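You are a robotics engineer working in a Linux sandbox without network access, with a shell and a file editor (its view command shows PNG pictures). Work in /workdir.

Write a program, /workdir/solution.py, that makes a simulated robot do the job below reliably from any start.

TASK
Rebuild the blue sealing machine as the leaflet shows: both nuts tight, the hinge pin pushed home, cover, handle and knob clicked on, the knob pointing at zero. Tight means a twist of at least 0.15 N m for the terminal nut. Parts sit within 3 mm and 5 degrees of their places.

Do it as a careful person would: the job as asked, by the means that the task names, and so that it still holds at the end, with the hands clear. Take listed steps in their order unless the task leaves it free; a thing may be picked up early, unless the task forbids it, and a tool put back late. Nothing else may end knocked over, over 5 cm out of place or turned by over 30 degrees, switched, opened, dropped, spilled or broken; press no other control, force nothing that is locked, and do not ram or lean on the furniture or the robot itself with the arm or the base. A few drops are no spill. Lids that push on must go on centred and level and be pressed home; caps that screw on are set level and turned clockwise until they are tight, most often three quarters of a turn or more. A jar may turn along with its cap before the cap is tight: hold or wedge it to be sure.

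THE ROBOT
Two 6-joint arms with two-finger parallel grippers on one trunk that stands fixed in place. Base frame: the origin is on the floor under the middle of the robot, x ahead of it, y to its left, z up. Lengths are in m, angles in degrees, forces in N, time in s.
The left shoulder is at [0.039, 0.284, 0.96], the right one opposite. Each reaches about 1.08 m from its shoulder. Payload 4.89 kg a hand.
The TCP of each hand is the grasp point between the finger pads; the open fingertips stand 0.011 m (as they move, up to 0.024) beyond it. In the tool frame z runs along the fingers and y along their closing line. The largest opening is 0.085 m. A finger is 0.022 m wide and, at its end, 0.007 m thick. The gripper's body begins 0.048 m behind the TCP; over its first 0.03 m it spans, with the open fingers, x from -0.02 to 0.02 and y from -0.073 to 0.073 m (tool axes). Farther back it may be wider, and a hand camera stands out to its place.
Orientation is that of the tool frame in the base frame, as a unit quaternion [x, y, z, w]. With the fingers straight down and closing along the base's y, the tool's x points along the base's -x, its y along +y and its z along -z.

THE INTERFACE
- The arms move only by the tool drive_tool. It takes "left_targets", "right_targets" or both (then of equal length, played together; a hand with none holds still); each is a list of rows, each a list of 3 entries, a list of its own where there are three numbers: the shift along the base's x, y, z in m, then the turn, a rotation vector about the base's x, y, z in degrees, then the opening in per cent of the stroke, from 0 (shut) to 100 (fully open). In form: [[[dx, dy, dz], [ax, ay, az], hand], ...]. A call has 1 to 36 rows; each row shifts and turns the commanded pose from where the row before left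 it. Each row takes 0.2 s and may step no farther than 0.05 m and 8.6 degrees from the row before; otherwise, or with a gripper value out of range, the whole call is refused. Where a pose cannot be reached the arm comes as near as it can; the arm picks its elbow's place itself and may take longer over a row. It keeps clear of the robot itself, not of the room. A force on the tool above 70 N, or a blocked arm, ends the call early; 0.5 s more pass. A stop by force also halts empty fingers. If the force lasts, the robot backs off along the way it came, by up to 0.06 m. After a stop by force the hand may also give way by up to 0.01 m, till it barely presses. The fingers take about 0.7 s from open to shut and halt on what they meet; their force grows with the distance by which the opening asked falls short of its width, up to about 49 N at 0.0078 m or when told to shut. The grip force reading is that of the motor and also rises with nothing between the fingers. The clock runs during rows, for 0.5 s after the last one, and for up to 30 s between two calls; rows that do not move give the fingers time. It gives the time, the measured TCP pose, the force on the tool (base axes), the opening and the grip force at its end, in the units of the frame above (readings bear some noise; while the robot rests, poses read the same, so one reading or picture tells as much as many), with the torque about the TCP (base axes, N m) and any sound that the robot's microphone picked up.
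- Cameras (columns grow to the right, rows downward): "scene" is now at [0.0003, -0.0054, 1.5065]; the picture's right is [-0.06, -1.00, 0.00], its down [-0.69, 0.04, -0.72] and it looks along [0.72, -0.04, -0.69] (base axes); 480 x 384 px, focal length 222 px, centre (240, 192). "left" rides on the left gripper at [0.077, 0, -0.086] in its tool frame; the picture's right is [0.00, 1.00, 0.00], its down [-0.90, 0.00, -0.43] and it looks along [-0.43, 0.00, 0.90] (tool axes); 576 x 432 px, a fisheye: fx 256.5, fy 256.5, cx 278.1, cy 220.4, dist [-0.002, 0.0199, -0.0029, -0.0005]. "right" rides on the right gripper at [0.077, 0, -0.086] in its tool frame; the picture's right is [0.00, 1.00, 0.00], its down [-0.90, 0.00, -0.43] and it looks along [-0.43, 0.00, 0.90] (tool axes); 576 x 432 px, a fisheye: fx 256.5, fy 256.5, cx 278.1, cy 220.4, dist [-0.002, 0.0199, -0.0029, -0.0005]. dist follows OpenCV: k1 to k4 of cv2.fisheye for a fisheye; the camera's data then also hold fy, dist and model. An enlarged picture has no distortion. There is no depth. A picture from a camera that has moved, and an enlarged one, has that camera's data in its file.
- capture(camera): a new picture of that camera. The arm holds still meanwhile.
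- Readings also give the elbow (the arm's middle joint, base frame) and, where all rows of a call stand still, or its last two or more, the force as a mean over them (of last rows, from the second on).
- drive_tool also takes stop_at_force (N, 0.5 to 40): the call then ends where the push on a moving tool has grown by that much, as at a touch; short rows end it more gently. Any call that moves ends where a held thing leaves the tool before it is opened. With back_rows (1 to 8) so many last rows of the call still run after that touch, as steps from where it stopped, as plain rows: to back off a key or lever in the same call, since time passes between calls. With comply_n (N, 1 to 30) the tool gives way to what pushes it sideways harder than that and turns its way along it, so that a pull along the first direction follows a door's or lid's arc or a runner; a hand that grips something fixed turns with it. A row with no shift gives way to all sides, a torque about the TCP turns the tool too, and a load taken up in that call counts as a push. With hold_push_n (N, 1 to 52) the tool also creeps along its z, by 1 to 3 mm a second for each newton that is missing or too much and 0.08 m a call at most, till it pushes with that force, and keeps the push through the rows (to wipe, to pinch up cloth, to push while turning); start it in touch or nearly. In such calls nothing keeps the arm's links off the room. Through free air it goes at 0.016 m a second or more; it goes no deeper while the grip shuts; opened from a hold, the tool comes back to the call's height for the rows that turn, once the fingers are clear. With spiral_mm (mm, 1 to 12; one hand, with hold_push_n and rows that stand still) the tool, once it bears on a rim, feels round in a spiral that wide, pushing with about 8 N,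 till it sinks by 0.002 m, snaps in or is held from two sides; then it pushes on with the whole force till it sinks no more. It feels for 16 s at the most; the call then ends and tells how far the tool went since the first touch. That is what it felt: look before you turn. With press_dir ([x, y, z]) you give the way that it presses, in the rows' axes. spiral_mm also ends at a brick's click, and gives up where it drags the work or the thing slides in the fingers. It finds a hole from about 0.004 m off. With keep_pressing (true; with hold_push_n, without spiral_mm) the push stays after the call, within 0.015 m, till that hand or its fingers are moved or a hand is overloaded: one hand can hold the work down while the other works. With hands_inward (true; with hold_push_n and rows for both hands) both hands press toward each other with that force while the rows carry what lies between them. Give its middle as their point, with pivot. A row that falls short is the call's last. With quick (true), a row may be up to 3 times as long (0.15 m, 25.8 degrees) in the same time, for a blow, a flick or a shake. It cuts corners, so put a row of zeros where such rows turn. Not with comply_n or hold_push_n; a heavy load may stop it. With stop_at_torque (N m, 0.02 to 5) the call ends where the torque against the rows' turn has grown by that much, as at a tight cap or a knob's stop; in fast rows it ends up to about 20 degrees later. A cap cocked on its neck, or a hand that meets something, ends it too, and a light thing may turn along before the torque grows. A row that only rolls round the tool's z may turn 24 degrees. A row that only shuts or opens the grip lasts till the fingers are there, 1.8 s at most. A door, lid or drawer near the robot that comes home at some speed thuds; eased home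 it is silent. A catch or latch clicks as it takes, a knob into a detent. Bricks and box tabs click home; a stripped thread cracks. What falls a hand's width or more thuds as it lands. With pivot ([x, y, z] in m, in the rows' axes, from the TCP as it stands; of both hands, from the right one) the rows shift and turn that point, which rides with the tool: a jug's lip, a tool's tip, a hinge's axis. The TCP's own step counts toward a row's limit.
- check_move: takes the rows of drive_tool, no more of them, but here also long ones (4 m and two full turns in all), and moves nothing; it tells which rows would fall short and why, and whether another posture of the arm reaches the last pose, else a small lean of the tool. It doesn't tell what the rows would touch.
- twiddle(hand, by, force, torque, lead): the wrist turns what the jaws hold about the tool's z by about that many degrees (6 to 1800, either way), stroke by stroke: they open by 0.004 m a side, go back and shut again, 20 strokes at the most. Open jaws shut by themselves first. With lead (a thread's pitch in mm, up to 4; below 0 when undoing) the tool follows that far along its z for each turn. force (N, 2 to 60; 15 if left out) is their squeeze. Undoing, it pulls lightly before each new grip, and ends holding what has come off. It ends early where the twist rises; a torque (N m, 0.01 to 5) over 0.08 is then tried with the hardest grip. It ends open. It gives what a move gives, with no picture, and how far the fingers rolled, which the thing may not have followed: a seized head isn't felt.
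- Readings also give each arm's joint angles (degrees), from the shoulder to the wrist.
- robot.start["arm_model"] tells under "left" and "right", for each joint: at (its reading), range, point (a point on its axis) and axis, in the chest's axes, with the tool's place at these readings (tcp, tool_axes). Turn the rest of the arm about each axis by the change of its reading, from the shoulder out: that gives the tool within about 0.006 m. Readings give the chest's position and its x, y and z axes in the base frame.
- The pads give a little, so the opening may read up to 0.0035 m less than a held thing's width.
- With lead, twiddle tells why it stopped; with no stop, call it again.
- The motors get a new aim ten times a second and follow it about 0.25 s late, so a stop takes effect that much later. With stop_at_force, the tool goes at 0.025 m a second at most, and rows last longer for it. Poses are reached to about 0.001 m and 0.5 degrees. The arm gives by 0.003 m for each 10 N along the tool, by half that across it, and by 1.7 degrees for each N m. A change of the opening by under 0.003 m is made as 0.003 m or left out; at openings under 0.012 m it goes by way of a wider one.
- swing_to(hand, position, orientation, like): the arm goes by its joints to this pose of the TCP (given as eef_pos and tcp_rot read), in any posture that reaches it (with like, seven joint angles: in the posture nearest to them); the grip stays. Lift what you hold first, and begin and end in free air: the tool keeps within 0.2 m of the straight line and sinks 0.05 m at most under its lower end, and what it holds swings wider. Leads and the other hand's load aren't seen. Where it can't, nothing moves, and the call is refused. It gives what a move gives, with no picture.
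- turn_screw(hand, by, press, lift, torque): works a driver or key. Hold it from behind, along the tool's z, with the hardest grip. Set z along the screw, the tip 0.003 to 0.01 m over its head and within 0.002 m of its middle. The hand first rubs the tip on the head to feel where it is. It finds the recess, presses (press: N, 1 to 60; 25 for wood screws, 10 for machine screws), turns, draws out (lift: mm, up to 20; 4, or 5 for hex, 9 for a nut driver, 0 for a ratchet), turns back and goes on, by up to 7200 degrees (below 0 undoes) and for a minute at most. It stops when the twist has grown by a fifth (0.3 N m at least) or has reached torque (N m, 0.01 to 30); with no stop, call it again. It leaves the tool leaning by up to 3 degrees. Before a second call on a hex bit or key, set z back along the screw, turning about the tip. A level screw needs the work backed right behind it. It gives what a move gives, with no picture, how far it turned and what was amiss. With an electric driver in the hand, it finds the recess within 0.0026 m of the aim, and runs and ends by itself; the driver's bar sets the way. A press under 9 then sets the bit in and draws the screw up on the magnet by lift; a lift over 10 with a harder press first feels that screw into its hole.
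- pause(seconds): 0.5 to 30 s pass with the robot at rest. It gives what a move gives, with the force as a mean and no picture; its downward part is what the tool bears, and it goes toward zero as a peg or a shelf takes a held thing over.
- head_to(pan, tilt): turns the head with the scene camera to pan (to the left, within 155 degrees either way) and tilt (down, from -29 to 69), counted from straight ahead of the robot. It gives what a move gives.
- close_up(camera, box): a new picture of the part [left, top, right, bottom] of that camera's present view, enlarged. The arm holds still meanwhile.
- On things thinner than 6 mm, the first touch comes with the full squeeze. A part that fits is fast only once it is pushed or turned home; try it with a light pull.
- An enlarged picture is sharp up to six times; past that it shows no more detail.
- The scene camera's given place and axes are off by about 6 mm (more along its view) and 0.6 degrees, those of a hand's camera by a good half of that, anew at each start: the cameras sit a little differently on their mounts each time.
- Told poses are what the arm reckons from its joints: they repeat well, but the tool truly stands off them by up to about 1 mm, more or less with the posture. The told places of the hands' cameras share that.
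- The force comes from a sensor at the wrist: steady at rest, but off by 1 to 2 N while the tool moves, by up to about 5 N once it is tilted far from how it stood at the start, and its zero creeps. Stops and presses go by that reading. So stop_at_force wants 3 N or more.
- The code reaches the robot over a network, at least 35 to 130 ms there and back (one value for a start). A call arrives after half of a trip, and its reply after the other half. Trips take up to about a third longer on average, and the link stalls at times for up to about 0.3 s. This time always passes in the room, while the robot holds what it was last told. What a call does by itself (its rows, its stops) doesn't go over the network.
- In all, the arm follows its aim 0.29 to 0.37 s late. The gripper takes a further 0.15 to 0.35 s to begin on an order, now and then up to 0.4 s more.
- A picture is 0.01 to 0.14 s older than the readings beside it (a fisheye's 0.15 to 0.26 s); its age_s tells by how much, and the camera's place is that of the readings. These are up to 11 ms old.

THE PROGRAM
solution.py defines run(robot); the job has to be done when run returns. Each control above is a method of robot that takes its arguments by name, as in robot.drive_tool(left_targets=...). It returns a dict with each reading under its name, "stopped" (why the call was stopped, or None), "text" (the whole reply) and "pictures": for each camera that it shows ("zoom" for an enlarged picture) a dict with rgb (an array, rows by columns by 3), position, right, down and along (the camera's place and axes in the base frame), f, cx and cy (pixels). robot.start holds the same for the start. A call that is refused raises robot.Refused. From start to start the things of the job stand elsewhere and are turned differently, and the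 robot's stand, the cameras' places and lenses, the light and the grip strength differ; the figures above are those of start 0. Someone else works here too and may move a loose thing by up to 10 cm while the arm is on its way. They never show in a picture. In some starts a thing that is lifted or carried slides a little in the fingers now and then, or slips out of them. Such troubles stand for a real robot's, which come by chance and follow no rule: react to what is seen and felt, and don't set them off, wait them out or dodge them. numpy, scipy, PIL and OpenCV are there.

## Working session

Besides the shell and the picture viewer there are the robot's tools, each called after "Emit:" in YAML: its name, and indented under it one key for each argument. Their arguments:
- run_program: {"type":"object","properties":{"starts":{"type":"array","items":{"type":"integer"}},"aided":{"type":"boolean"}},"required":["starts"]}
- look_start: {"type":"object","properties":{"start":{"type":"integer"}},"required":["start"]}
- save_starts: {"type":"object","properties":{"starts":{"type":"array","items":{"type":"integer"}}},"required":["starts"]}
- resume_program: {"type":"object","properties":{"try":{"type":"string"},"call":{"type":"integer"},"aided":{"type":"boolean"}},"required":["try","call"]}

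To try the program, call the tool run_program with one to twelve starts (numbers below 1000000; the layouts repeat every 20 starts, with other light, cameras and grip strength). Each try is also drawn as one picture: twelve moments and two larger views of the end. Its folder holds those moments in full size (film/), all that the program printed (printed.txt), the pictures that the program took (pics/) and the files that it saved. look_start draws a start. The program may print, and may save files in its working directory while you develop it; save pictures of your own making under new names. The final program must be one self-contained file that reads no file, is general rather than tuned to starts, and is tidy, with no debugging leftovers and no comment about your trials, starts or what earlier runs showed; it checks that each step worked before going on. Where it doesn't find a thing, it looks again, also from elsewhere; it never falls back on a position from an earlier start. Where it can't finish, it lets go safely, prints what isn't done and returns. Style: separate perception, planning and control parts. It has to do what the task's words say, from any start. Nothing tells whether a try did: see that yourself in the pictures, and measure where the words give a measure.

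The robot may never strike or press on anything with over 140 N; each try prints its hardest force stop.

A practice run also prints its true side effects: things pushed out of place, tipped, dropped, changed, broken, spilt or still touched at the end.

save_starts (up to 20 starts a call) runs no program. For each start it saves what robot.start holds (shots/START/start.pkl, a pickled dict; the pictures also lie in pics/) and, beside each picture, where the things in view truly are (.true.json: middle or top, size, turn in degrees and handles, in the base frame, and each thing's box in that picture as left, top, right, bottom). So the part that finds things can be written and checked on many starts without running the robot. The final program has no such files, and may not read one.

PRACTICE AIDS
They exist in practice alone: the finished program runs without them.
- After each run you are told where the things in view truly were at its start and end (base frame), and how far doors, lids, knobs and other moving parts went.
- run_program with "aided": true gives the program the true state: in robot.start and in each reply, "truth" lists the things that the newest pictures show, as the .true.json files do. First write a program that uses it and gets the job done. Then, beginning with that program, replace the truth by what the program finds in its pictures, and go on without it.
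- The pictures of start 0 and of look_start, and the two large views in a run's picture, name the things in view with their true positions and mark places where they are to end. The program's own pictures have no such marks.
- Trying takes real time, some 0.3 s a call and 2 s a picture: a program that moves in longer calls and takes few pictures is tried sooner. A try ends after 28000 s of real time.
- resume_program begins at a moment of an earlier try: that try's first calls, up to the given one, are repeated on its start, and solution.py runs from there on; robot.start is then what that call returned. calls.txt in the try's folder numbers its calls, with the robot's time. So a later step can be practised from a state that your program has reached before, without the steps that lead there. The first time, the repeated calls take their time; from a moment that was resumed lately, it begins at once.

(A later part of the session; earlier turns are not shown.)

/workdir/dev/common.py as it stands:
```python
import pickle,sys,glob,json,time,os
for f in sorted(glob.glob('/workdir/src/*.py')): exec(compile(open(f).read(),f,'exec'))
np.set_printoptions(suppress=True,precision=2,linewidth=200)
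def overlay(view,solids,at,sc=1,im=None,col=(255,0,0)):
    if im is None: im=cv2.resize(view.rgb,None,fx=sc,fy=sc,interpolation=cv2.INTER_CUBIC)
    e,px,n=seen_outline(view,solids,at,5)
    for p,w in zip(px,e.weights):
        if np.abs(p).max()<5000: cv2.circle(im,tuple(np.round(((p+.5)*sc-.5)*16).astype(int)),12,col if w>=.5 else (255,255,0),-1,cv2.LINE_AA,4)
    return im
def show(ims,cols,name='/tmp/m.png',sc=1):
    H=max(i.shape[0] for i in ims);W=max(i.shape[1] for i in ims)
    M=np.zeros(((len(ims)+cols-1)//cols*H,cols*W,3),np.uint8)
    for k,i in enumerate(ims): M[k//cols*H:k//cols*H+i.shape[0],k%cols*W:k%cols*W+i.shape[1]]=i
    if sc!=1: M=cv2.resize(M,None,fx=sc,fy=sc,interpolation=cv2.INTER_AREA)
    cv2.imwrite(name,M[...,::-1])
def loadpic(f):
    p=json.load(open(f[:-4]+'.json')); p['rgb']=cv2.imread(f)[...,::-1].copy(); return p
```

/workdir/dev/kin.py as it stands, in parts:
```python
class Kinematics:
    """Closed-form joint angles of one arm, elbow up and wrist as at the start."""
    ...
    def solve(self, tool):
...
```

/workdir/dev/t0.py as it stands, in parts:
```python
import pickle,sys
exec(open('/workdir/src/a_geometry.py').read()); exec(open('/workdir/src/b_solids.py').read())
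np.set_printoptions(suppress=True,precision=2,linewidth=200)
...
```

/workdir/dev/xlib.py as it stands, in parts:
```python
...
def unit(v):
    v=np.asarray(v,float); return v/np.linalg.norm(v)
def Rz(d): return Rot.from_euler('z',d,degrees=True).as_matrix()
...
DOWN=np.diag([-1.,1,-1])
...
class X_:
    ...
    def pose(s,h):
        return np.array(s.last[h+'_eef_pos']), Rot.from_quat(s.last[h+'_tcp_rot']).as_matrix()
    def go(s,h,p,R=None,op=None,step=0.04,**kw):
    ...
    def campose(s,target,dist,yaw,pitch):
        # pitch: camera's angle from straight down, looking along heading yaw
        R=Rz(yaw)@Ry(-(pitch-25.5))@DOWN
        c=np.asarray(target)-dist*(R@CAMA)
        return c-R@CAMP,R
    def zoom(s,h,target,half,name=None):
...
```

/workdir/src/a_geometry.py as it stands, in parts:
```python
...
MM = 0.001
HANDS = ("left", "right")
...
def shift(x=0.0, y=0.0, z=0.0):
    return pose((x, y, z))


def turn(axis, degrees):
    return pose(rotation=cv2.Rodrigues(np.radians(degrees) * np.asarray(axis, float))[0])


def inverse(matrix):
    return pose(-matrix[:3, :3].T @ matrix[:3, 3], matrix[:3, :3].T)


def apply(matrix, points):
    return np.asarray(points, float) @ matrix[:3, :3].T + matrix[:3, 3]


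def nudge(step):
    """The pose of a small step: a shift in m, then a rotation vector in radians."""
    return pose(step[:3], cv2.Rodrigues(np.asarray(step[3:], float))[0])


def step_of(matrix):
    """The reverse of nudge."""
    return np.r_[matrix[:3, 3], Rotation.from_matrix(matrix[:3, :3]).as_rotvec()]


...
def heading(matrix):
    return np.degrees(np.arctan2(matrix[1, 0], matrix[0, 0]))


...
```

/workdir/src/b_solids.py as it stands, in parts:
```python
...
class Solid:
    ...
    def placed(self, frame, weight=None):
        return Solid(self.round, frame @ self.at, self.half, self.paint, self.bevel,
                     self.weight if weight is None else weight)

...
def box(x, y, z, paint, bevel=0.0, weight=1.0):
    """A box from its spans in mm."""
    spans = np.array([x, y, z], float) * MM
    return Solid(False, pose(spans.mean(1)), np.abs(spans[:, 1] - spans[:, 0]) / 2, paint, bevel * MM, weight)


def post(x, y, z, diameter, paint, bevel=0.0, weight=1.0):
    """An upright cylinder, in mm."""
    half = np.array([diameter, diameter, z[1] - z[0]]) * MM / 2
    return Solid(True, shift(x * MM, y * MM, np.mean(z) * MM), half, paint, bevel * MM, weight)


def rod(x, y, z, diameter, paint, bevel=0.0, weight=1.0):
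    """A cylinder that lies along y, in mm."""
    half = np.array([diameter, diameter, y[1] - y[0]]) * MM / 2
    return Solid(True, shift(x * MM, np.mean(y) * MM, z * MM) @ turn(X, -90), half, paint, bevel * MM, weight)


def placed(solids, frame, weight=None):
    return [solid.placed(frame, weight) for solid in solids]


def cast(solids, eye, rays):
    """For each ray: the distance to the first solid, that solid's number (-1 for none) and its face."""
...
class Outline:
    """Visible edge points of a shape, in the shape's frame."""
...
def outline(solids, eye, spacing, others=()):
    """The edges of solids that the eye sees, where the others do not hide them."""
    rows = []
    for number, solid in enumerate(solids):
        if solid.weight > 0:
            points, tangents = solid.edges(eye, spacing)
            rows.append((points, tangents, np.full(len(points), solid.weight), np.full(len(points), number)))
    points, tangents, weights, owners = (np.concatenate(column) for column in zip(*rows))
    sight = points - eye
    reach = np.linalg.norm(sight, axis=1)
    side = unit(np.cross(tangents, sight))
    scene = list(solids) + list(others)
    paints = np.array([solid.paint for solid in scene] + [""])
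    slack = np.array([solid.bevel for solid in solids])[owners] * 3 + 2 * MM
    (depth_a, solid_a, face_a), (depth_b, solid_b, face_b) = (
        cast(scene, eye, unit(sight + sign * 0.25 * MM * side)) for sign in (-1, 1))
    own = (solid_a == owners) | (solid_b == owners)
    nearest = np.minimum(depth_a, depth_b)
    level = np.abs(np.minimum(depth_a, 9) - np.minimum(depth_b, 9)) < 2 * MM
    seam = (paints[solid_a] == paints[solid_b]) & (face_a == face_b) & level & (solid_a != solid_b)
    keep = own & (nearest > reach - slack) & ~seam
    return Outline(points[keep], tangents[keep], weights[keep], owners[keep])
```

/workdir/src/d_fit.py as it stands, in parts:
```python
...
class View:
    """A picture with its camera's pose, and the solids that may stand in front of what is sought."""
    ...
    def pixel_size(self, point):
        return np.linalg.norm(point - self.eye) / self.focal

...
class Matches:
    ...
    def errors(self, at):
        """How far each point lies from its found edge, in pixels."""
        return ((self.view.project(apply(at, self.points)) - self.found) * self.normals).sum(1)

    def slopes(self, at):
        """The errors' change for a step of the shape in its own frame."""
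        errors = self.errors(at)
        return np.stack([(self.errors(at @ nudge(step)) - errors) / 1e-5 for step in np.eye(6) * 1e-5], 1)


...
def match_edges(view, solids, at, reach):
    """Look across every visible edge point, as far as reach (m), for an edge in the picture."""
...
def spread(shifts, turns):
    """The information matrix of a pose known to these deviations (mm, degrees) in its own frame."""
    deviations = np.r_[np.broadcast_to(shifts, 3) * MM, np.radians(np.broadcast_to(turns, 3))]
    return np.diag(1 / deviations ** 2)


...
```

View /tmp/m.png

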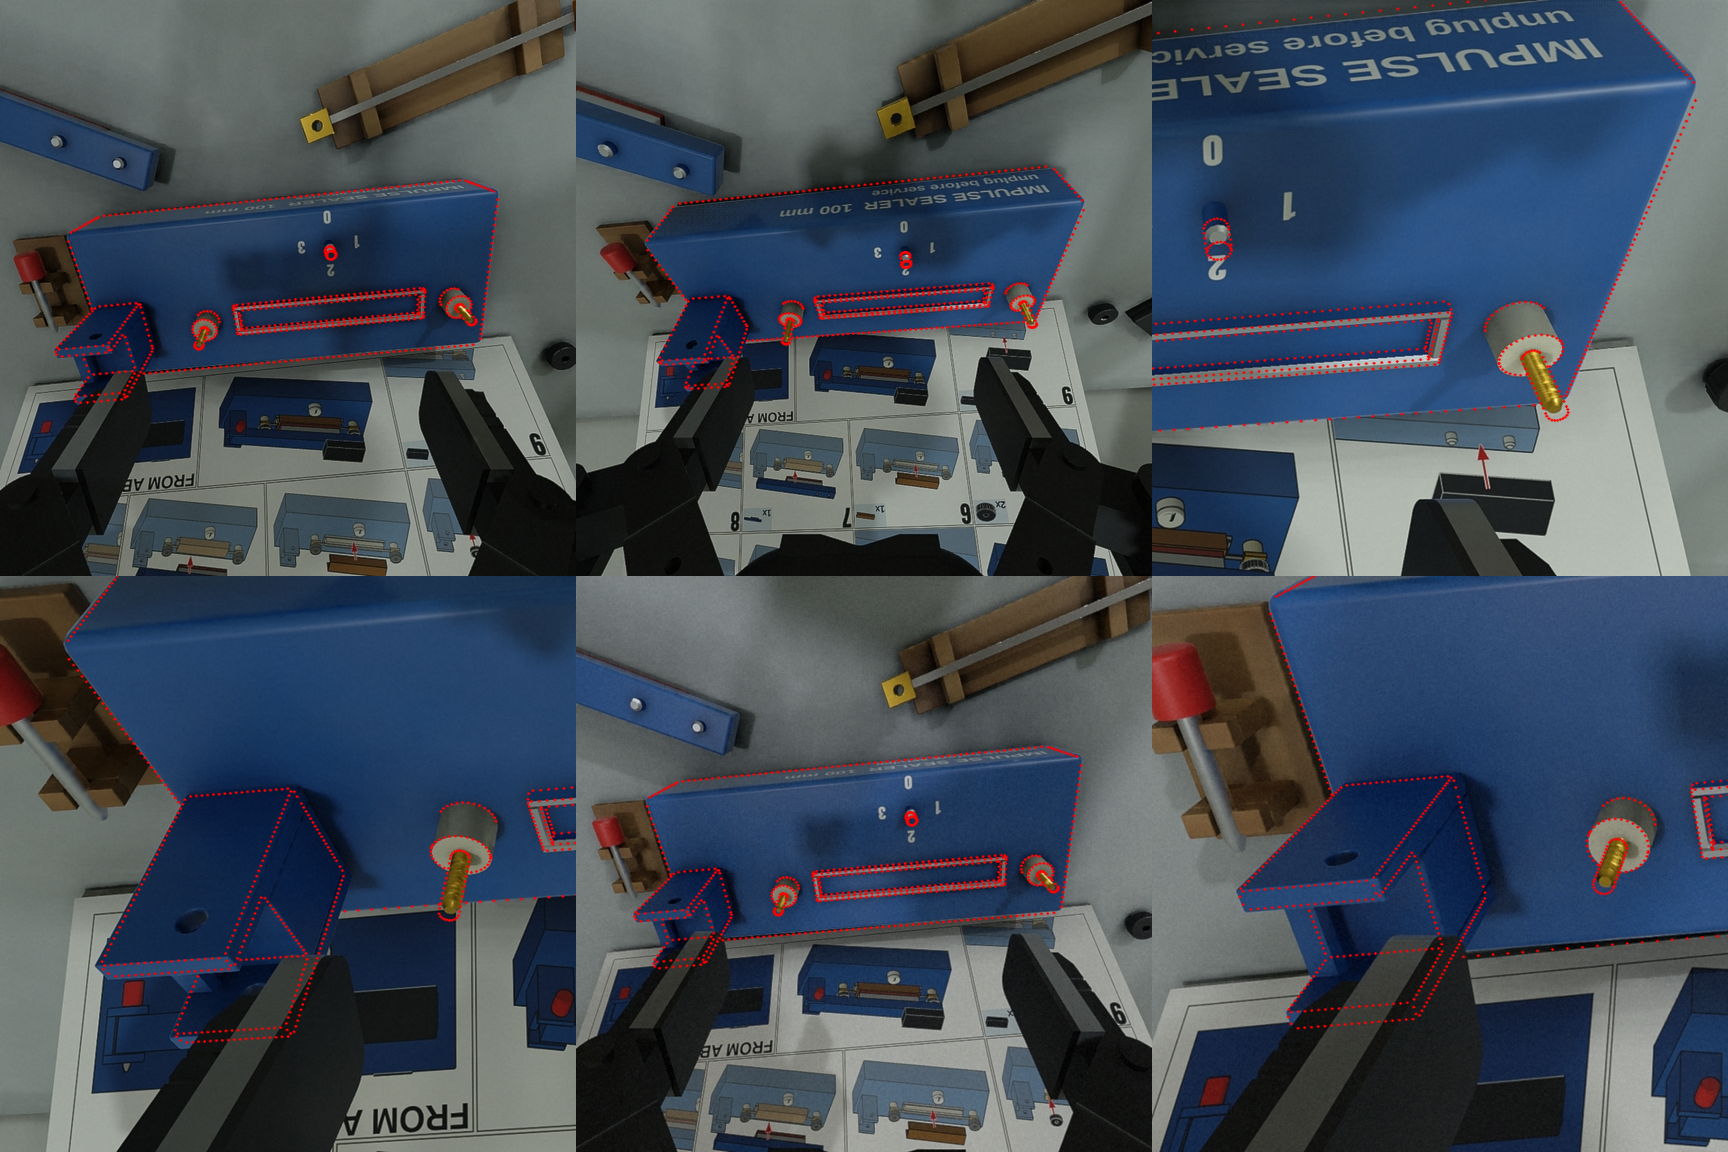

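```bash
cd /workdir; python3 - <<'E'
s=open('src/b_solids.py').read()
a=s.index("    slack = np.array"); b=s.index("    return Outline(points[keep]")
s=s[:a]+'''    (depth_a, solid_a, face_a), (depth_b, solid_b, face_b) = (
        cast(scene, eye, unit(sight + sign * 0.25 * MM * side)) for sign in (-1, 1))
    own = (solid_a == owners) | (solid_b == owners)
    hidden = ((solid_a != owners) & (depth_a < reach - MM)) | ((solid_b != owners) & (depth_b < reach - MM))
    level = np.abs(np.minimum(depth_a, 9) - np.minimum(depth_b, 9)) < 2 * MM
    seam = (paints[solid_a] == paints[solid_b]) & (face_a == face_b) & level & (solid_a != solid_b)
    keep = own & ~hidden & ~seam
'''+s[b:]
open('src/b_solids.py','w').write(s)
E
cat >> dev/common.py <<'E'
def tip_of(gap): return 0.011+np.sqrt(0.0575**2-(0.037-(0.0853-gap)/2)**2)-0.044
def rough_blinds(gap):
    g=gap*500; t=tip_of(gap)*1000; out=[box((-30,30),(-45,45),(-120,-48),'black')]
    for s in (-1,1):
        out+=[box((-12,12),sorted((s*(g-1),s*(g+9))),(t-40,t+1),'black'),box((-14,14),sorted((s*(g+3),s*(g+18))),(t-50,t-14),'black'),box((-20,20),sorted((s*(g-3),s*(g+32))),(-70,t-38),'black')]
    return out
def logtool(l): return pose(l['pos'],Rotation.from_quat(l['quat']).as_matrix())
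def bundle(groups,model,P,B,mount,free,reaches,mount_sig=(5,.6),view_sig=(.3,.03),B_sig=(20,3),psig=3,blinds=rough_blinds,verbose=True):
    """groups: list of lists of log entries sharing a pose. P dict of params (mm); mount: hand->4x4 camera-frame correction"""
    P=dict(P); P0=dict(P); names=list(free); nP=len(names); G=len(groups)
    dv=[np.eye(4) for g in groups]; mount=dict(mount); B0=B.copy(); m0=dict(mount)
    views=[[View(l['pic'],None,placed(blinds(l['gap']),logtool(l))) for l in g] for g in groups]
    for reach in reaches:
        S=model(P); Sd=[model({**P,n:P[n]+.01}) for n in names]
        N=nP+6+12+6*G; H=np.zeros((N,N)); r=np.zeros(N); st=[]
        for gi,g in enumerate(groups):
            h=g[0]['hand']; hi=HANDS.index(h)
            for v in views[gi]:
                v.camera=v.told@mount[h]@dv[gi]
                m=match_edges(v,S,B,reach)
                if len(m.points)<5: continue
                e=m.errors(B); J=np.zeros((len(e),N)); JB=m.slopes(B); J[:,nP:nP+6]=JB
                cam=v.camera.copy()
                for k in range(6):
                    v.camera=cam@nudge(np.eye(6)[k]*1e-5); d=(m.errors(B)-e)/1e-5
                    J[:,nP+6+6*hi+k]=d; J[:,nP+18+6*gi+k]=d
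                v.camera=cam; pts=m.points.copy()
                for k in range(nP):
                    q=pts.copy()
                    for o in np.unique(m.owners):
                        a,b=S[o],Sd[k][o]; w=m.owners==o
                        q[w]=apply(b.at,apply(inverse(a.at),pts[w])/a.half*b.half)
                    m.points=q; J[:,k]=(m.errors(B)-e)/.01
                m.points=pts
                sc=max(.6*reach/v.pixel_size(B[:3,3]),1.2)
                w=m.weights*np.maximum(1-(e/1.6/sc)**2,0)**2
                st.append((w.sum(),m.worth.sum(),(w*e*e).sum())); w=w/(4*sc*sc)
                H+=J.T@(J*w[:,None]); r-=J.T@(e*w)
        def prior(i,info,cur):
            n=len(cur); H[i:i+n,i:i+n]+=info; r[i:i+n]-=info@cur
        if nP: prior(0,np.eye(nP)/psig**2,np.array([P[n]-P0[n] for n in names]))
        prior(nP,spread(*B_sig),step_of(inverse(B0)@B))
        for hi,h in enumerate(HANDS): prior(nP+6+6*hi,spread(*mount_sig),step_of(inverse(m0[h])@mount[h]))
        for gi in range(G): prior(nP+18+6*gi,spread(*view_sig),step_of(dv[gi]))
        x=np.linalg.solve(H,r)
        for k,n in enumerate(names): P[n]+=x[k]
        B=B@nudge(x[nP:nP+6])
        for hi,h in enumerate(HANDS): mount[h]=mount[h]@nudge(x[nP+6+6*hi:][:6])
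        for gi in range(G): dv[gi]=dv[gi]@nudge(x[nP+18+6*gi:][:6])
    st=np.sum(st,0); sd=np.sqrt(np.diag(np.linalg.inv(H)))
    if verbose:
        print('support %.2f rms %.2f px'%(st[0]/st[1],np.sqrt(st[2]/st[0])))
        print(' '.join('%s=%.2f(%.2f)'%(n,P[n],sd[k]) for k,n in enumerate(names)))
    return P,B,mount,dv,views
U=np.r_[[1000]*3,[57.3]*3]
E
cat > dev/t2.py <<'E'
exec(open('/workdir/dev/common.py').read())
T,log=pickle.load(open('/workdir/runs/005_start14/log.pkl','rb'))
b=T['sealing machine body']; B=shift(b['centre'][0],b['centre'][1],0.73)@turn(Z,b['yaw'])
def model(P):
  globals().update(P)
  return [box((-L,L),(-W,W),(0,t),'blue',3,0.5),
 box((x0-fl,x0+fl),(y0-fo,y0-fi),(t,t+fh),'steel'),box((x0-fl,x0+fl),(y0+fi,y0+fo),(t,t+fh),'steel'),
 box((x0-fl,x0-fe),(y0-fi,y0+fi),(t,t+fh),'steel'),box((x0+fe,x0+fl),(y0-fi,y0+fi),(t,t+fh),'steel'),
 post(x1,y0,(t,t+ph),pd,'white'),post(x2,y0,(t,t+ph),pd,'white'),
 post(x1,y0,(t,t+sh),sd,'brass',1.2),post(x2,y0,(t,t+sh),sd,'brass',1.2),
 post(kx,ky,(t-2,t+kh),kd,'steel',.9),
 box((b0,b1),(y0-bo,y0-bi),(t-2,bt),'blue',.5),box((b0,b1),(y0+bi,y0+bo),(t-2,bt),'blue',.5),
 box((b0,b1),(y0-bi,y0+bi),(t-2,bf),'blue',.5),box((bs,b1),(y0-bi,y0+bi),(bf-2,bst),'blue',.5),
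 rod(hx,(y0-bo-.05,y0-bo+.05),hz,hd,'hole'),rod(hx,(y0+bo-.05,y0+bo+.05),hz,hd,'hole'),rod(hx,(y0+bi-.05,y0+bi+.05),hz,hd,'hole'),rod(hx,(y0-bi-.05,y0-bi+.05),hz,hd,'hole')]
P=dict(L=135,W=55,t=50,x0=-27,y0=15,fl=64,fo=10,fi=7.6,fe=61,fh=4,x1=-111,x2=57,ph=12,pd=16,sh=30,sd=5,kx=-30,ky=-30,kh=8,kd=6,b0=100,b1=130,bo=19,bi=14,bt=103,bf=82,bs=125,bst=95,hx=114,hz=92,hd=7)
groups=[log[k:k+3] for k in range(0,len(log),4)]
mount={h:np.eye(4) for h in HANDS}
_,B,mount,dv,_=bundle([g[:1] for g in groups],model,P,B,mount,[],np.array([10,8,6,4,3,2,2])*MM)
P,B,mount,dv,views=bundle(groups,model,P,B,mount,list(P),np.array([3,2,2,1.5,1,1,.7,.5,.4,.4,.3,.3])*MM,B_sig=((20,20,20),3))
for h in HANDS: print(h,step_of(mount[h])*U)
print(B[:3,3]*1000,heading(B),B[:3,2]*57.3)
print(np.array([step_of(d)*U for d in dv]).std(0))
pickle.dump((P,B,mount),open('/tmp/cal14.pkl','wb'))
show([overlay(views[g][k],model(P),B) for g,k in [(5,1),(5,2),(12,2),(3,2),(9,2),(6,1)]],3)
E
time python3 dev/t2.py
```

```text
support 0.56 rms 0.86 px

support 0.78 rms 0.40 px
L=134.41(0.27) W=54.49(0.11) t=46.19(0.27) x0=-27.04(0.07) y0=16.14(0.04) fl=63.66(0.13) fo=10.64(0.02) fi=8.40(0.02) fe=61.42(0.13) fh=3.91(0.04) x1=-110.10(0.22) x2=55.98(0.12) ph=12.15(0.06) pd=16.12(0.04) sh=29.31(0.10) sd=4.75(0.04) kx=-30.19(0.09) ky=-30.91(0.08) kh=9.35(0.17) kd=5.62(0.09) b0=97.12(0.20) b1=128.83(0.26) bo=19.60(0.04) bi=13.53(0.03) bt=99.93(0.32) bf=79.45(0.31) bs=124.33(0.28) bst=91.08(0.34) hx=111.73(0.24) hz=88.53(0.32) hd=6.04(0.10)
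left [ 2.42 -4.74 -1.02  0.27 -0.07  0.09]
right [ 0.46 -1.24  2.4  -0.09 -0.11 -0.34]
[677.2  -16.16 733.13] -39.23611665265947 [-0.25  0.   57.3 ]
[0.2  0.14 0.17 0.01 0.01 0.01]
real	0m26.170s
user	0m50.392s
sys	0m0.938s
```

View /tmp/m.png

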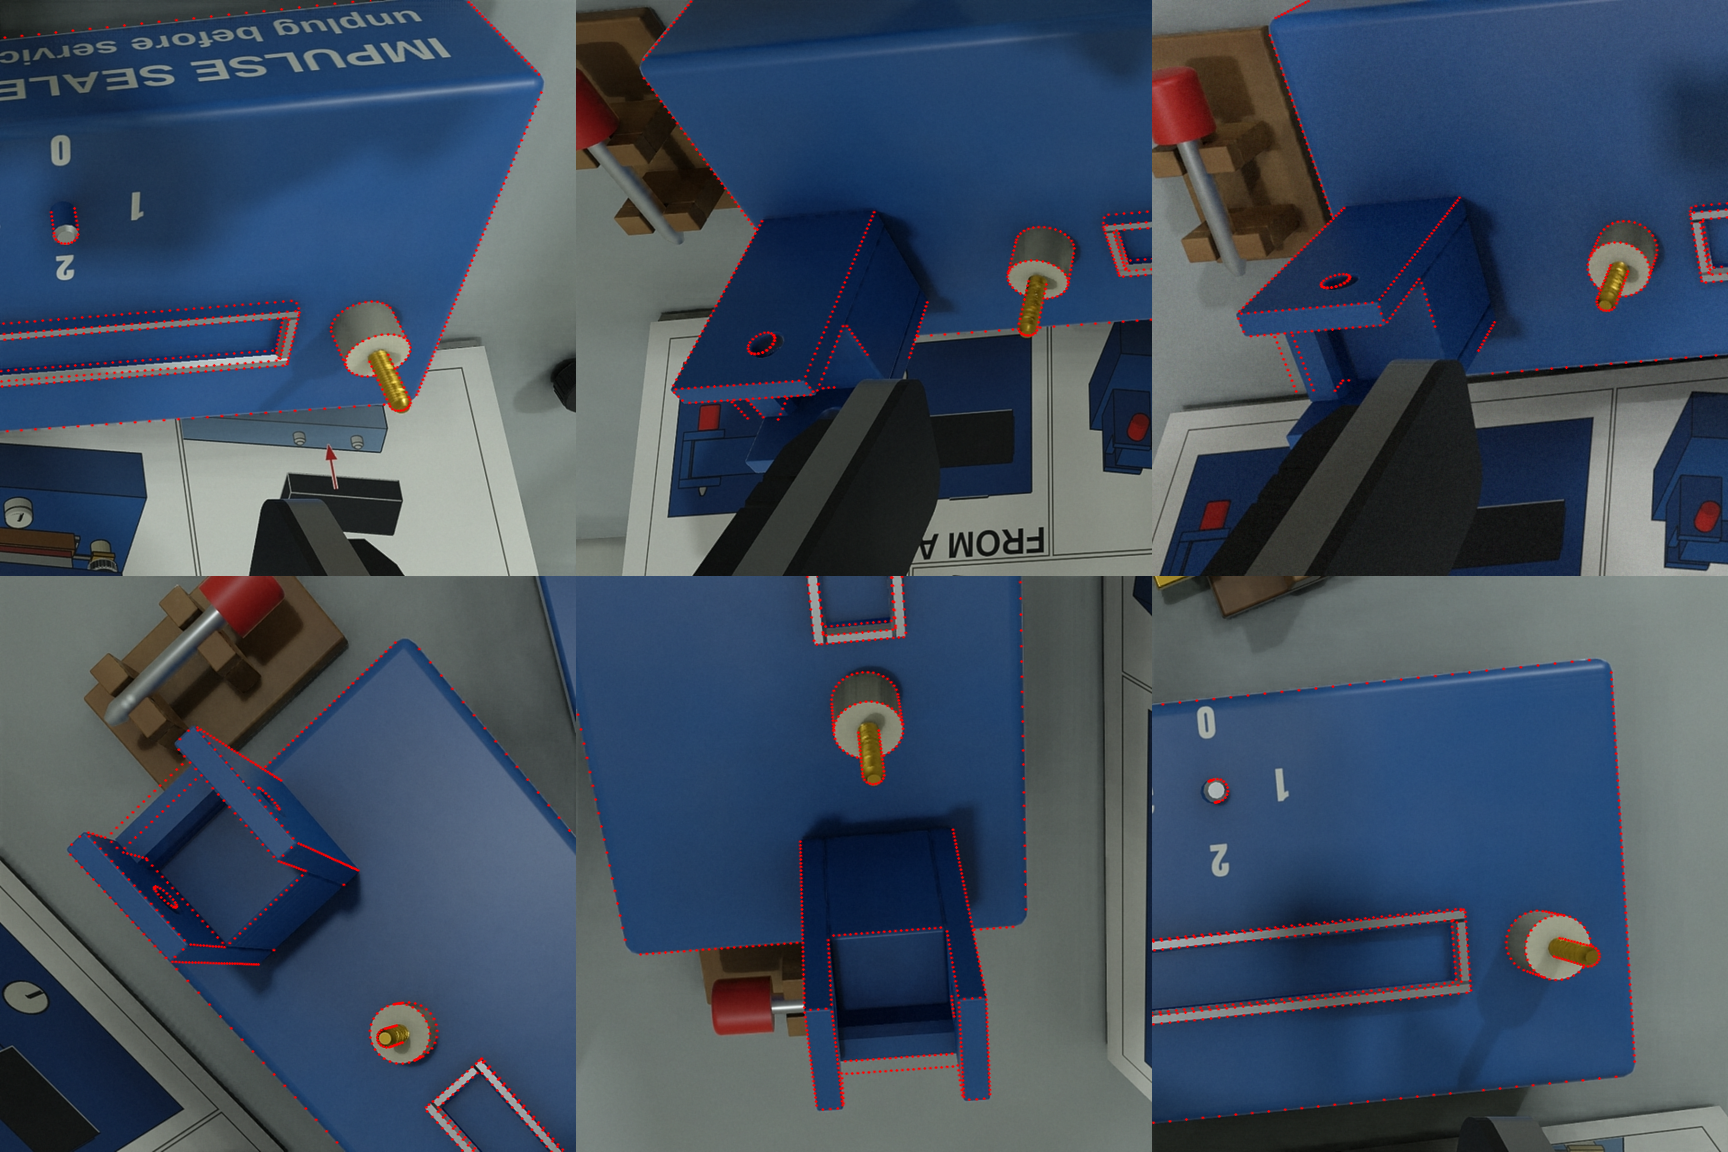

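```bash
cd /workdir; cat > dev/e4.py <<'E'
def run(robot):
    x=X_(robot); log=[]
    K={h:Kinematics(robot.start,h) for h in HANDS}
    T={t['name']:t for t in robot.start['truth']}
    park={'left':[0.35,0.45,1.1],'right':[0.4,-0.5,1.1]}
    x.go('right',park['right'])
    def rec(h,what,o,r): log.append(dict(hand=h,what=what,pic=o['pictures']['zoom'],pos=r[h+'_eef_pos'],quat=r[h+'_tcp_rot'],q=r[h+'_joint angles'],gap=r[h+'_finger_gap']))
    for h,names in (('left',[('insulating bar',0.07),('strip cover',0.07),('terminal nut',0.03),('arm handle',0.045),('heating strip',0.1)]),('right',[('pressing arm',0.13),('hinge pin',0.05),('timer knob',0.03)])):
        for n,hw in names:
            c=np.array(T[n]['centre'])
            views=[(10,20,0.2),(45,45,0.23),(45,-40,0.23),(45,110,0.23),(30,-100,0.22),(60,30,0.27)]
            if n in('arm handle','terminal nut'): views=[(10,-40,0.2),(45,-10,0.23),(45,-70,0.23),(45,60,0.23),(30,-130,0.22),(60,-10,0.27)]
            if n=='hinge pin': views=[(20,60,0.24),(45,45,0.25),(45,10,0.27),(45,110,0.25),(30,130,0.25),(55,70,0.27)]
            for pitch,yaw,d in views:
                p,R=x.campose(c,d,yaw,pitch)
                q=K[h].solve(pose(p,R))
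                if q is None or q[2]<15 or abs(q[5])>170 or q[2]>150: print('skip',n,pitch,yaw); continue
                x.go(h,p,R); x.last=r=robot.pause(seconds=0.6)
                rec(h,n,x.zoom(h,c,hw),r)
                if hw>0.09:
                    for s in (-1,1):
                        try: rec(h,n,x.zoom(h,c+Rz(T[n]['yaw'])@[s*hw*0.75,0,0.01],0.04),r)
                        except robot.Refused as e: print(e)
            x.go(h,x.pose(h)[0]+[0,0,0.08])
        x.go(h,[0.55,0.05,1.0] if h=='left' else [0.7,-0.3,1.0],DOWN)
        for op in (100,70,40,20,0):
            x.go(h,x.pose(h)[0],None,op); x.last=r=robot.pause(seconds=1.5)
            rec(h,'fingers',robot.close_up(camera=h,box=[158,200,398,400]),r)
            print(op,r[h+'_finger_gap'],r[h+'_grasp_force'])
        x.go(h,park[h],DOWN,100)
    pickle.dump((T,log),open('log.pkl','wb'))
E
cat dev/xlib.py src/a_geometry.py dev/kin.py dev/e4.py > solution.py
```

```text
(no output)
```

Emit:
run_program:
  starts: [14]
  aided: true

```text
start 14: the program ran to its end; ended at 239 s after 202 calls; force stops 0; side effects: none; picture: runs/006_start14/film.png
truly, at the start (base frame, m): sealing machine body middle [0.676, -0.016, 0.781], turned -39.0 degrees; insulating bar middle [0.406, -0.048, 0.736], turned -34.0 degrees; heating strip middle [0.514, -0.041, 0.748], turned -23.0 degrees; pressing arm middle [0.734, -0.239, 0.751], turned -65.0 degrees; hinge pin middle [0.813, -0.135, 0.755], turned -40.0 degrees; terminal nut middle [0.442, 0.181, 0.736], turned 2.0 degrees; terminal nut middle [0.567, 0.205, 0.736], turned -140.0 degrees; strip cover middle [0.347, 0.067, 0.738], turned -105.0 degrees; arm handle middle [0.528, 0.26, 0.737], turned 99.0 degrees; timer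 knob middle [0.877, -0.322, 0.738], turned 126.0 degrees; strip rest middle [0.514, -0.041, 0.738], turned -23.0 degrees; leaflet middle [0.812, 0.106, 0.863], turned -38.0 degrees; pin rest middle [0.814, -0.135, 0.743], turned -40.0 degrees
truly, at the end (base frame, m): sealing machine body middle [0.676, -0.016, 0.781], turned -39.0 degrees; insulating bar middle [0.406, -0.048, 0.736], turned -34.0 degrees; heating strip middle [0.514, -0.041, 0.748], turned -23.0 degrees; pressing arm middle [0.734, -0.239, 0.751], turned -65.0 degrees; hinge pin middle [0.813, -0.135, 0.755], turned -40.0 degrees; terminal nut middle [0.442, 0.181, 0.736], turned 2.0 degrees; terminal nut middle [0.567, 0.205, 0.736], turned -140.0 degrees; strip cover middle [0.347, 0.067, 0.738], turned -105.0 degrees; arm handle middle [0.528, 0.26, 0.737], turned 99.0 degrees; timer knob middle [0.877, -0.322, 0.738], turned 126.0 degrees
go left [ 0.4106 -0.022   0.8469] err 0.0715 None
skip strip cover 45 -40
go left [0.3516 0.093  0.8489] err 0.0701 None
go left [0.5839 0.2252 0.8469] err 0.0341 None
skip terminal nut 60 -10
go left [0.5407 0.2493 0.8305] err 0.1112 None
go left [0.5449 0.2802 0.8479] err 0.0304 None
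skip arm handle 60 -10
go left [ 0.5186 -0.015   0.8589] err 0.0682 None
100 0.0852 0.1
70 0.0592 0.1
40 0.0345 0.0
20 0.0172 0.1
0 0.0 35.6
go right [ 0.7386 -0.213   0.8619] err 0.0463 None
go right [ 0.8816 -0.296   0.8489] err 0.0501 None
100 0.0852 0.0
70 0.0592 0.0
40 0.0345 0.0
20 0.0172 0.2
0 0.0 37.0
```

```bash
cd /workdir; cat > dev/t3.py <<'E'
exec(open('/workdir/dev/common.py').read())
T,log=pickle.load(open('/workdir/runs/006_start14/log.pkl','rb'))
_,_,mount=pickle.load(open('/tmp/cal14.pkl','rb'))
def G(P): globals().update(P)
def bar(P): G(P); return [box((-L,L),(-W,W),(0,H),'cream',.5)]
def cover(P): G(P); return [box((-L,L),(-W,W),(H-t,H),'tan',.3),box((-L,L),(-W,-I),(0,H-t),'tan',.3),box((-L,L),(I,W),(0,H-t),'tan',.3)]
def nut(P): G(P); return [post(0,0,(h,H),D,'black',.5),post(0,0,(0,h),d,'black',.3),post(0,0,(H,H+.05),hd,'hole')]
def handle(P): G(P); return [box((-L,L),(-W,W),(h,H),'black',2.5),box((-l,l),(-w,w),(0,h),'black',.5)]
def strip(P): G(P); return [box((-a,a),(-w,w),(z0,z1),'steel')]+[q for s in (-1,1) for q in (box(sorted((s*a,s*L)),(-W,W),(0,H),'brass',.3),post(s*hx,0,(H,H+.05),hd,'hole'))]
def arm(P): G(P); return [box((-L,L),(-W,W),(z0,H),'blue',1),box((a0,a1),(-aw,aw),(z1,z0),'steel',.3),box((r0,r1),(-rw,rw),(0,z1),'red',.3),post(p0,0,(H-2,ph),pd,'steel',.7),post(p1,0,(H-2,ph),pd,'steel',.7),rod(hx,(-W-.05,-W+.05),hz,hd,'hole'),rod(hx,(W-.05,W+.05),hz,hd,'hole')]
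def pin(P): G(P); return [rod(0,(-32,y1),0,D,'red',1.5),rod(0,(y1-2,y2),0,d,'steel'),rod(0,(y2,y3),0,2.5,'steel',1,.3)]
def knob(P): G(P); return [post(0,0,(0,H),D,'white',1.5),box((-mw,mw),(m0,m1),(H,H+.2),'black')]
specs={'insulating bar':(bar,dict(L=60,W=7,H=12),0.73),
'strip cover':(cover,dict(L=58,W=13.5,H=16,t=2,I=11.5),0.73),
'terminal nut':(nut,dict(h=3,H=13,D=22.5,d=14,hd=6.5),0.73),
'arm handle':(handle,dict(L=34,W=18,H=15,h=7,l=34,w=18),0.73),
'heating strip':(strip,dict(a=74,w=2,z0=0,z1=1,L=92,W=8,H=4,hx=83,hd=6.5),0.746),
'pressing arm':(arm,dict(L=121,W=13,z0=20,H=36,a0=-80,a1=35,aw=7,z1=4,r0=-80,r1=35,rw=7,p0=-108,p1=-70,ph=42,pd=6,hx=111,hz=28,hd=7),0.73),
'hinge pin':(pin,dict(y1=-14,D=16,d=6,y2=26,y3=32),0.755),
'timer knob':(knob,dict(H=16,D=24,mw=1.2,m0=-11,m1=-1),0.73)}
if __name__=='__main__':
  ims=[]
  for n in sys.argv[1:]:
    n=[k for k in specs if n in k][-1]
    model,P,z=specs[n]; t=T[n]; B=shift(t['centre'][0]+.001,t['centre'][1],z)@turn(Z,t['yaw'])
    if 'pin' in n: B=B@turn(X,9)
    groups={}
    for l in log:
        if l['what']==n: groups.setdefault(tuple(l['pos']),[]).append(l)
    groups=list(groups.values()); print(n)
    kw=dict(mount_sig=(.1,.01))
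    _,B,_,_,_=bundle(groups,model,P,B,mount,[],np.array([3,2,2,1.5])*MM,verbose=False,**kw)
    P,B,_,dv,views=bundle(groups,model,P,B,mount,list(P),np.array([3,3,2,2,1.5,1,1,.7,.5,.4,.4,.3,.3])*MM,**kw)
    print(B[:3,3]*1000,heading(B),B[:3,2]*57.3)
    vs=[v for g in views for v in g]
    vs=[vs[i] for i in ((1,2,4,5,7,8) if len(vs)>8 else (0,1,len(vs)-1))]
    ims+=[overlay(v,model(P),B) for v in vs]
  show(ims,6 if len(ims)>12 else 4,sc=.55 if len(ims)>12 else .75)
E
python3 dev/t3.py bar cover nut handle pin knob heating pressing
```

```text
insulating bar
support 0.92 rms 0.28 px
L=60.00(0.09) W=7.02(0.03) H=11.11(0.09)
[406.96 -48.4  730.52] -33.58079821666864 [-0.82 -0.73 57.29]
strip cover
support 0.91 rms 0.30 px
L=57.95(0.11) W=13.37(0.03) H=15.87(0.10) t=1.61(0.23) I=11.13(0.11)
[347.67  66.08 729.73] -105.05923823919298 [-0.32  0.12 57.3 ]
terminal nut
support 0.80 rms 0.69 px
h=3.91(2.11) H=12.10(2.11) D=23.31(0.05) d=14.00(3.00) hd=5.73(0.07)
[568.   204.63 730.24] -139.9921107578322 [-0.24  0.15 57.3 ]
arm handle
support 0.90 rms 0.29 px
L=33.71(0.05) W=17.74(0.04) H=15.20(0.12) h=7.02(0.12) l=33.76(0.06) w=17.82(0.05)
[528.73 260.03 729.49] 98.95563196709267 [-0.04  0.1  57.3 ]
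hinge pin
support 0.71 rms 0.46 px
y1=-13.64(0.10) D=15.99(0.07) d=6.07(0.05) y2=28.24(0.20) y3=32.21(0.23)
[ 813.95 -135.17  755.47] -39.87226358712988 [-0.29 -0.36 57.3 ]
timer knob
support 0.74 rms 0.67 px
H=16.20(0.10) D=23.93(0.06) mw=1.22(0.03) m0=-11.22(0.11) m1=-1.34(0.10)
[ 877.39 -322.55  729.9 ] 126.1144316581112 [-1.63 -0.95 57.27]
heating strip
support 0.86 rms 0.42 px
a=74.10(0.09) w=2.52(0.02) z0=0.75(0.07) z1=0.80(0.06) L=92.05(0.10) W=7.88(0.03) H=3.48(0.05) hx=83.03(0.10) hd=6.31(0.05)
[515.24 -41.28 746.29] -23.443938416954378 [-0.47 -0.47 57.3 ]
pressing arm
support 0.73 rms 0.46 px
L=121.00(0.14) W=12.74(0.03) z0=18.43(0.36) H=35.49(0.36) a0=-79.85(0.57) a1=34.59(0.95) aw=10.81(0.11) z1=6.09(0.39) r0=-80.24(0.28) r1=35.57(0.77) rw=8.46(0.36) p0=-107.40(0.19) p1=-68.23(0.10) ph=40.80(0.37) pd=7.10(0.07) hx=110.78(0.14) hz=26.79(0.37) hd=6.62(0.10)
[ 734.34 -239.76  730.37] -64.96182992312411 [ 0.02  0.16 57.3 ]
```

View /tmp/m.png

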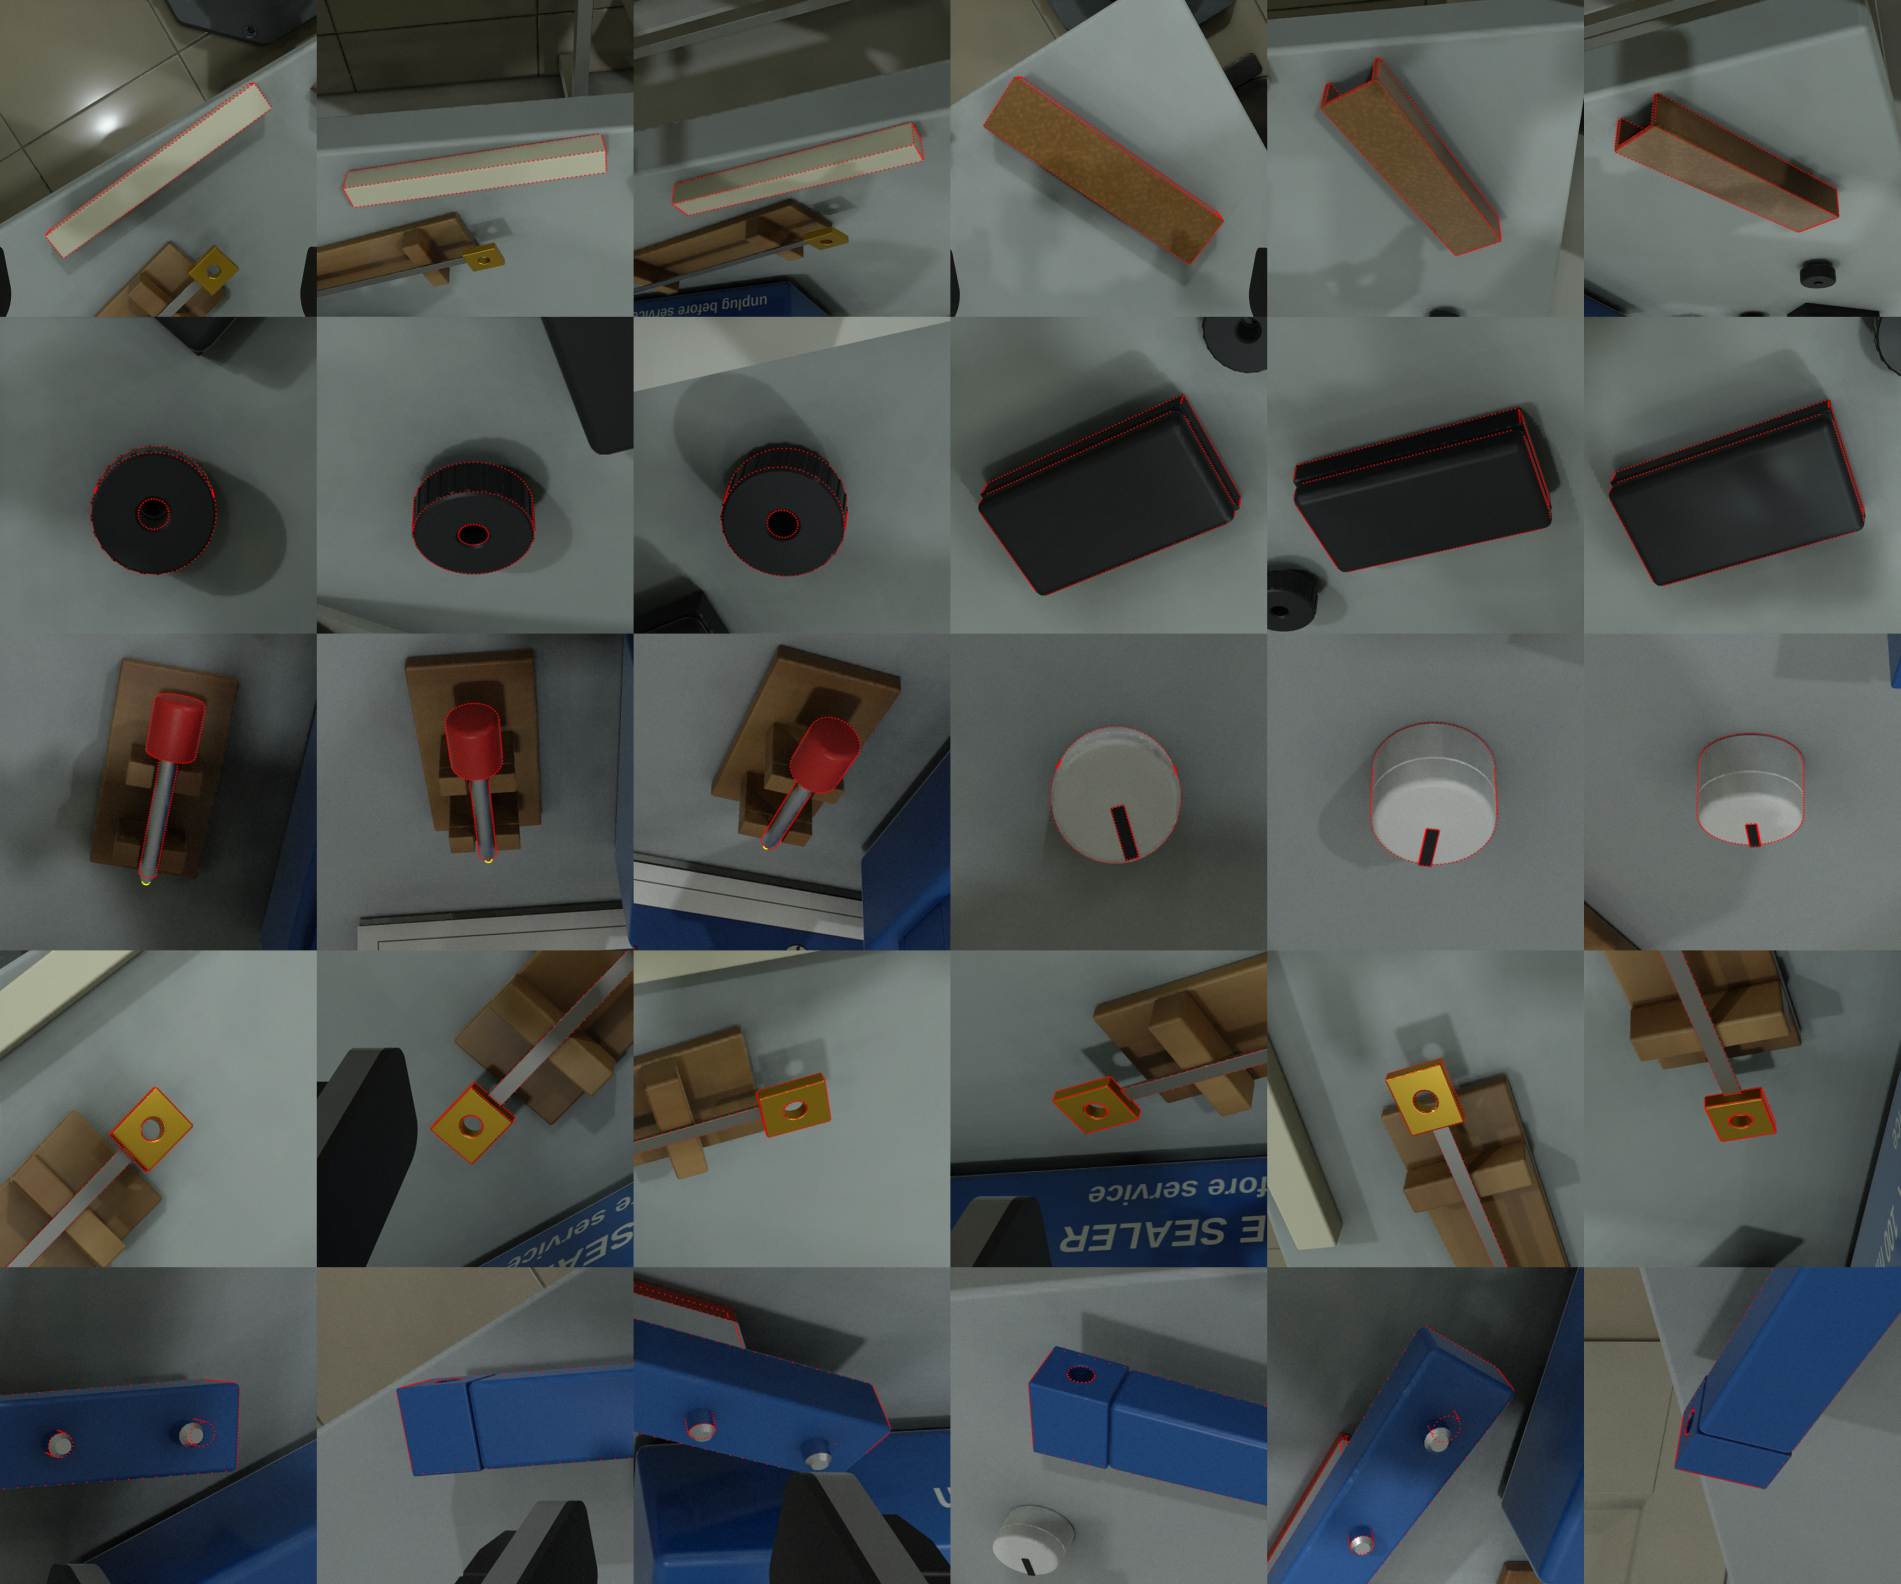

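```bash
cd /workdir; cat > dev/t4.py <<'E'
exec(open('/workdir/dev/common.py').read())
T,log=pickle.load(open('/workdir/runs/006_start14/log.pkl','rb'))
_,_,mount=pickle.load(open('/tmp/cal14.pkl','rb'))
ims=[]
for l in [l for l in log if l['what']=='fingers']:
    if l['gap'] not in (0.0852,0.0345,0.0): continue
    v=View(l['pic'],mount[l['hand']]); g=l['gap']*500; t=tip_of(l['gap'])*1000
    S=[box((-11,11),sorted((s*g,s*(g+7))),(t-37.5,t),'black') for s in (-1,1)]
    v.rgb=(255*(v.rgb/255.)**.5).astype(np.uint8)
    ims.append(overlay(v,S,logtool(l)))
show(ims,3)
E
python3 dev/t4.py
```

```text
(no output)
```

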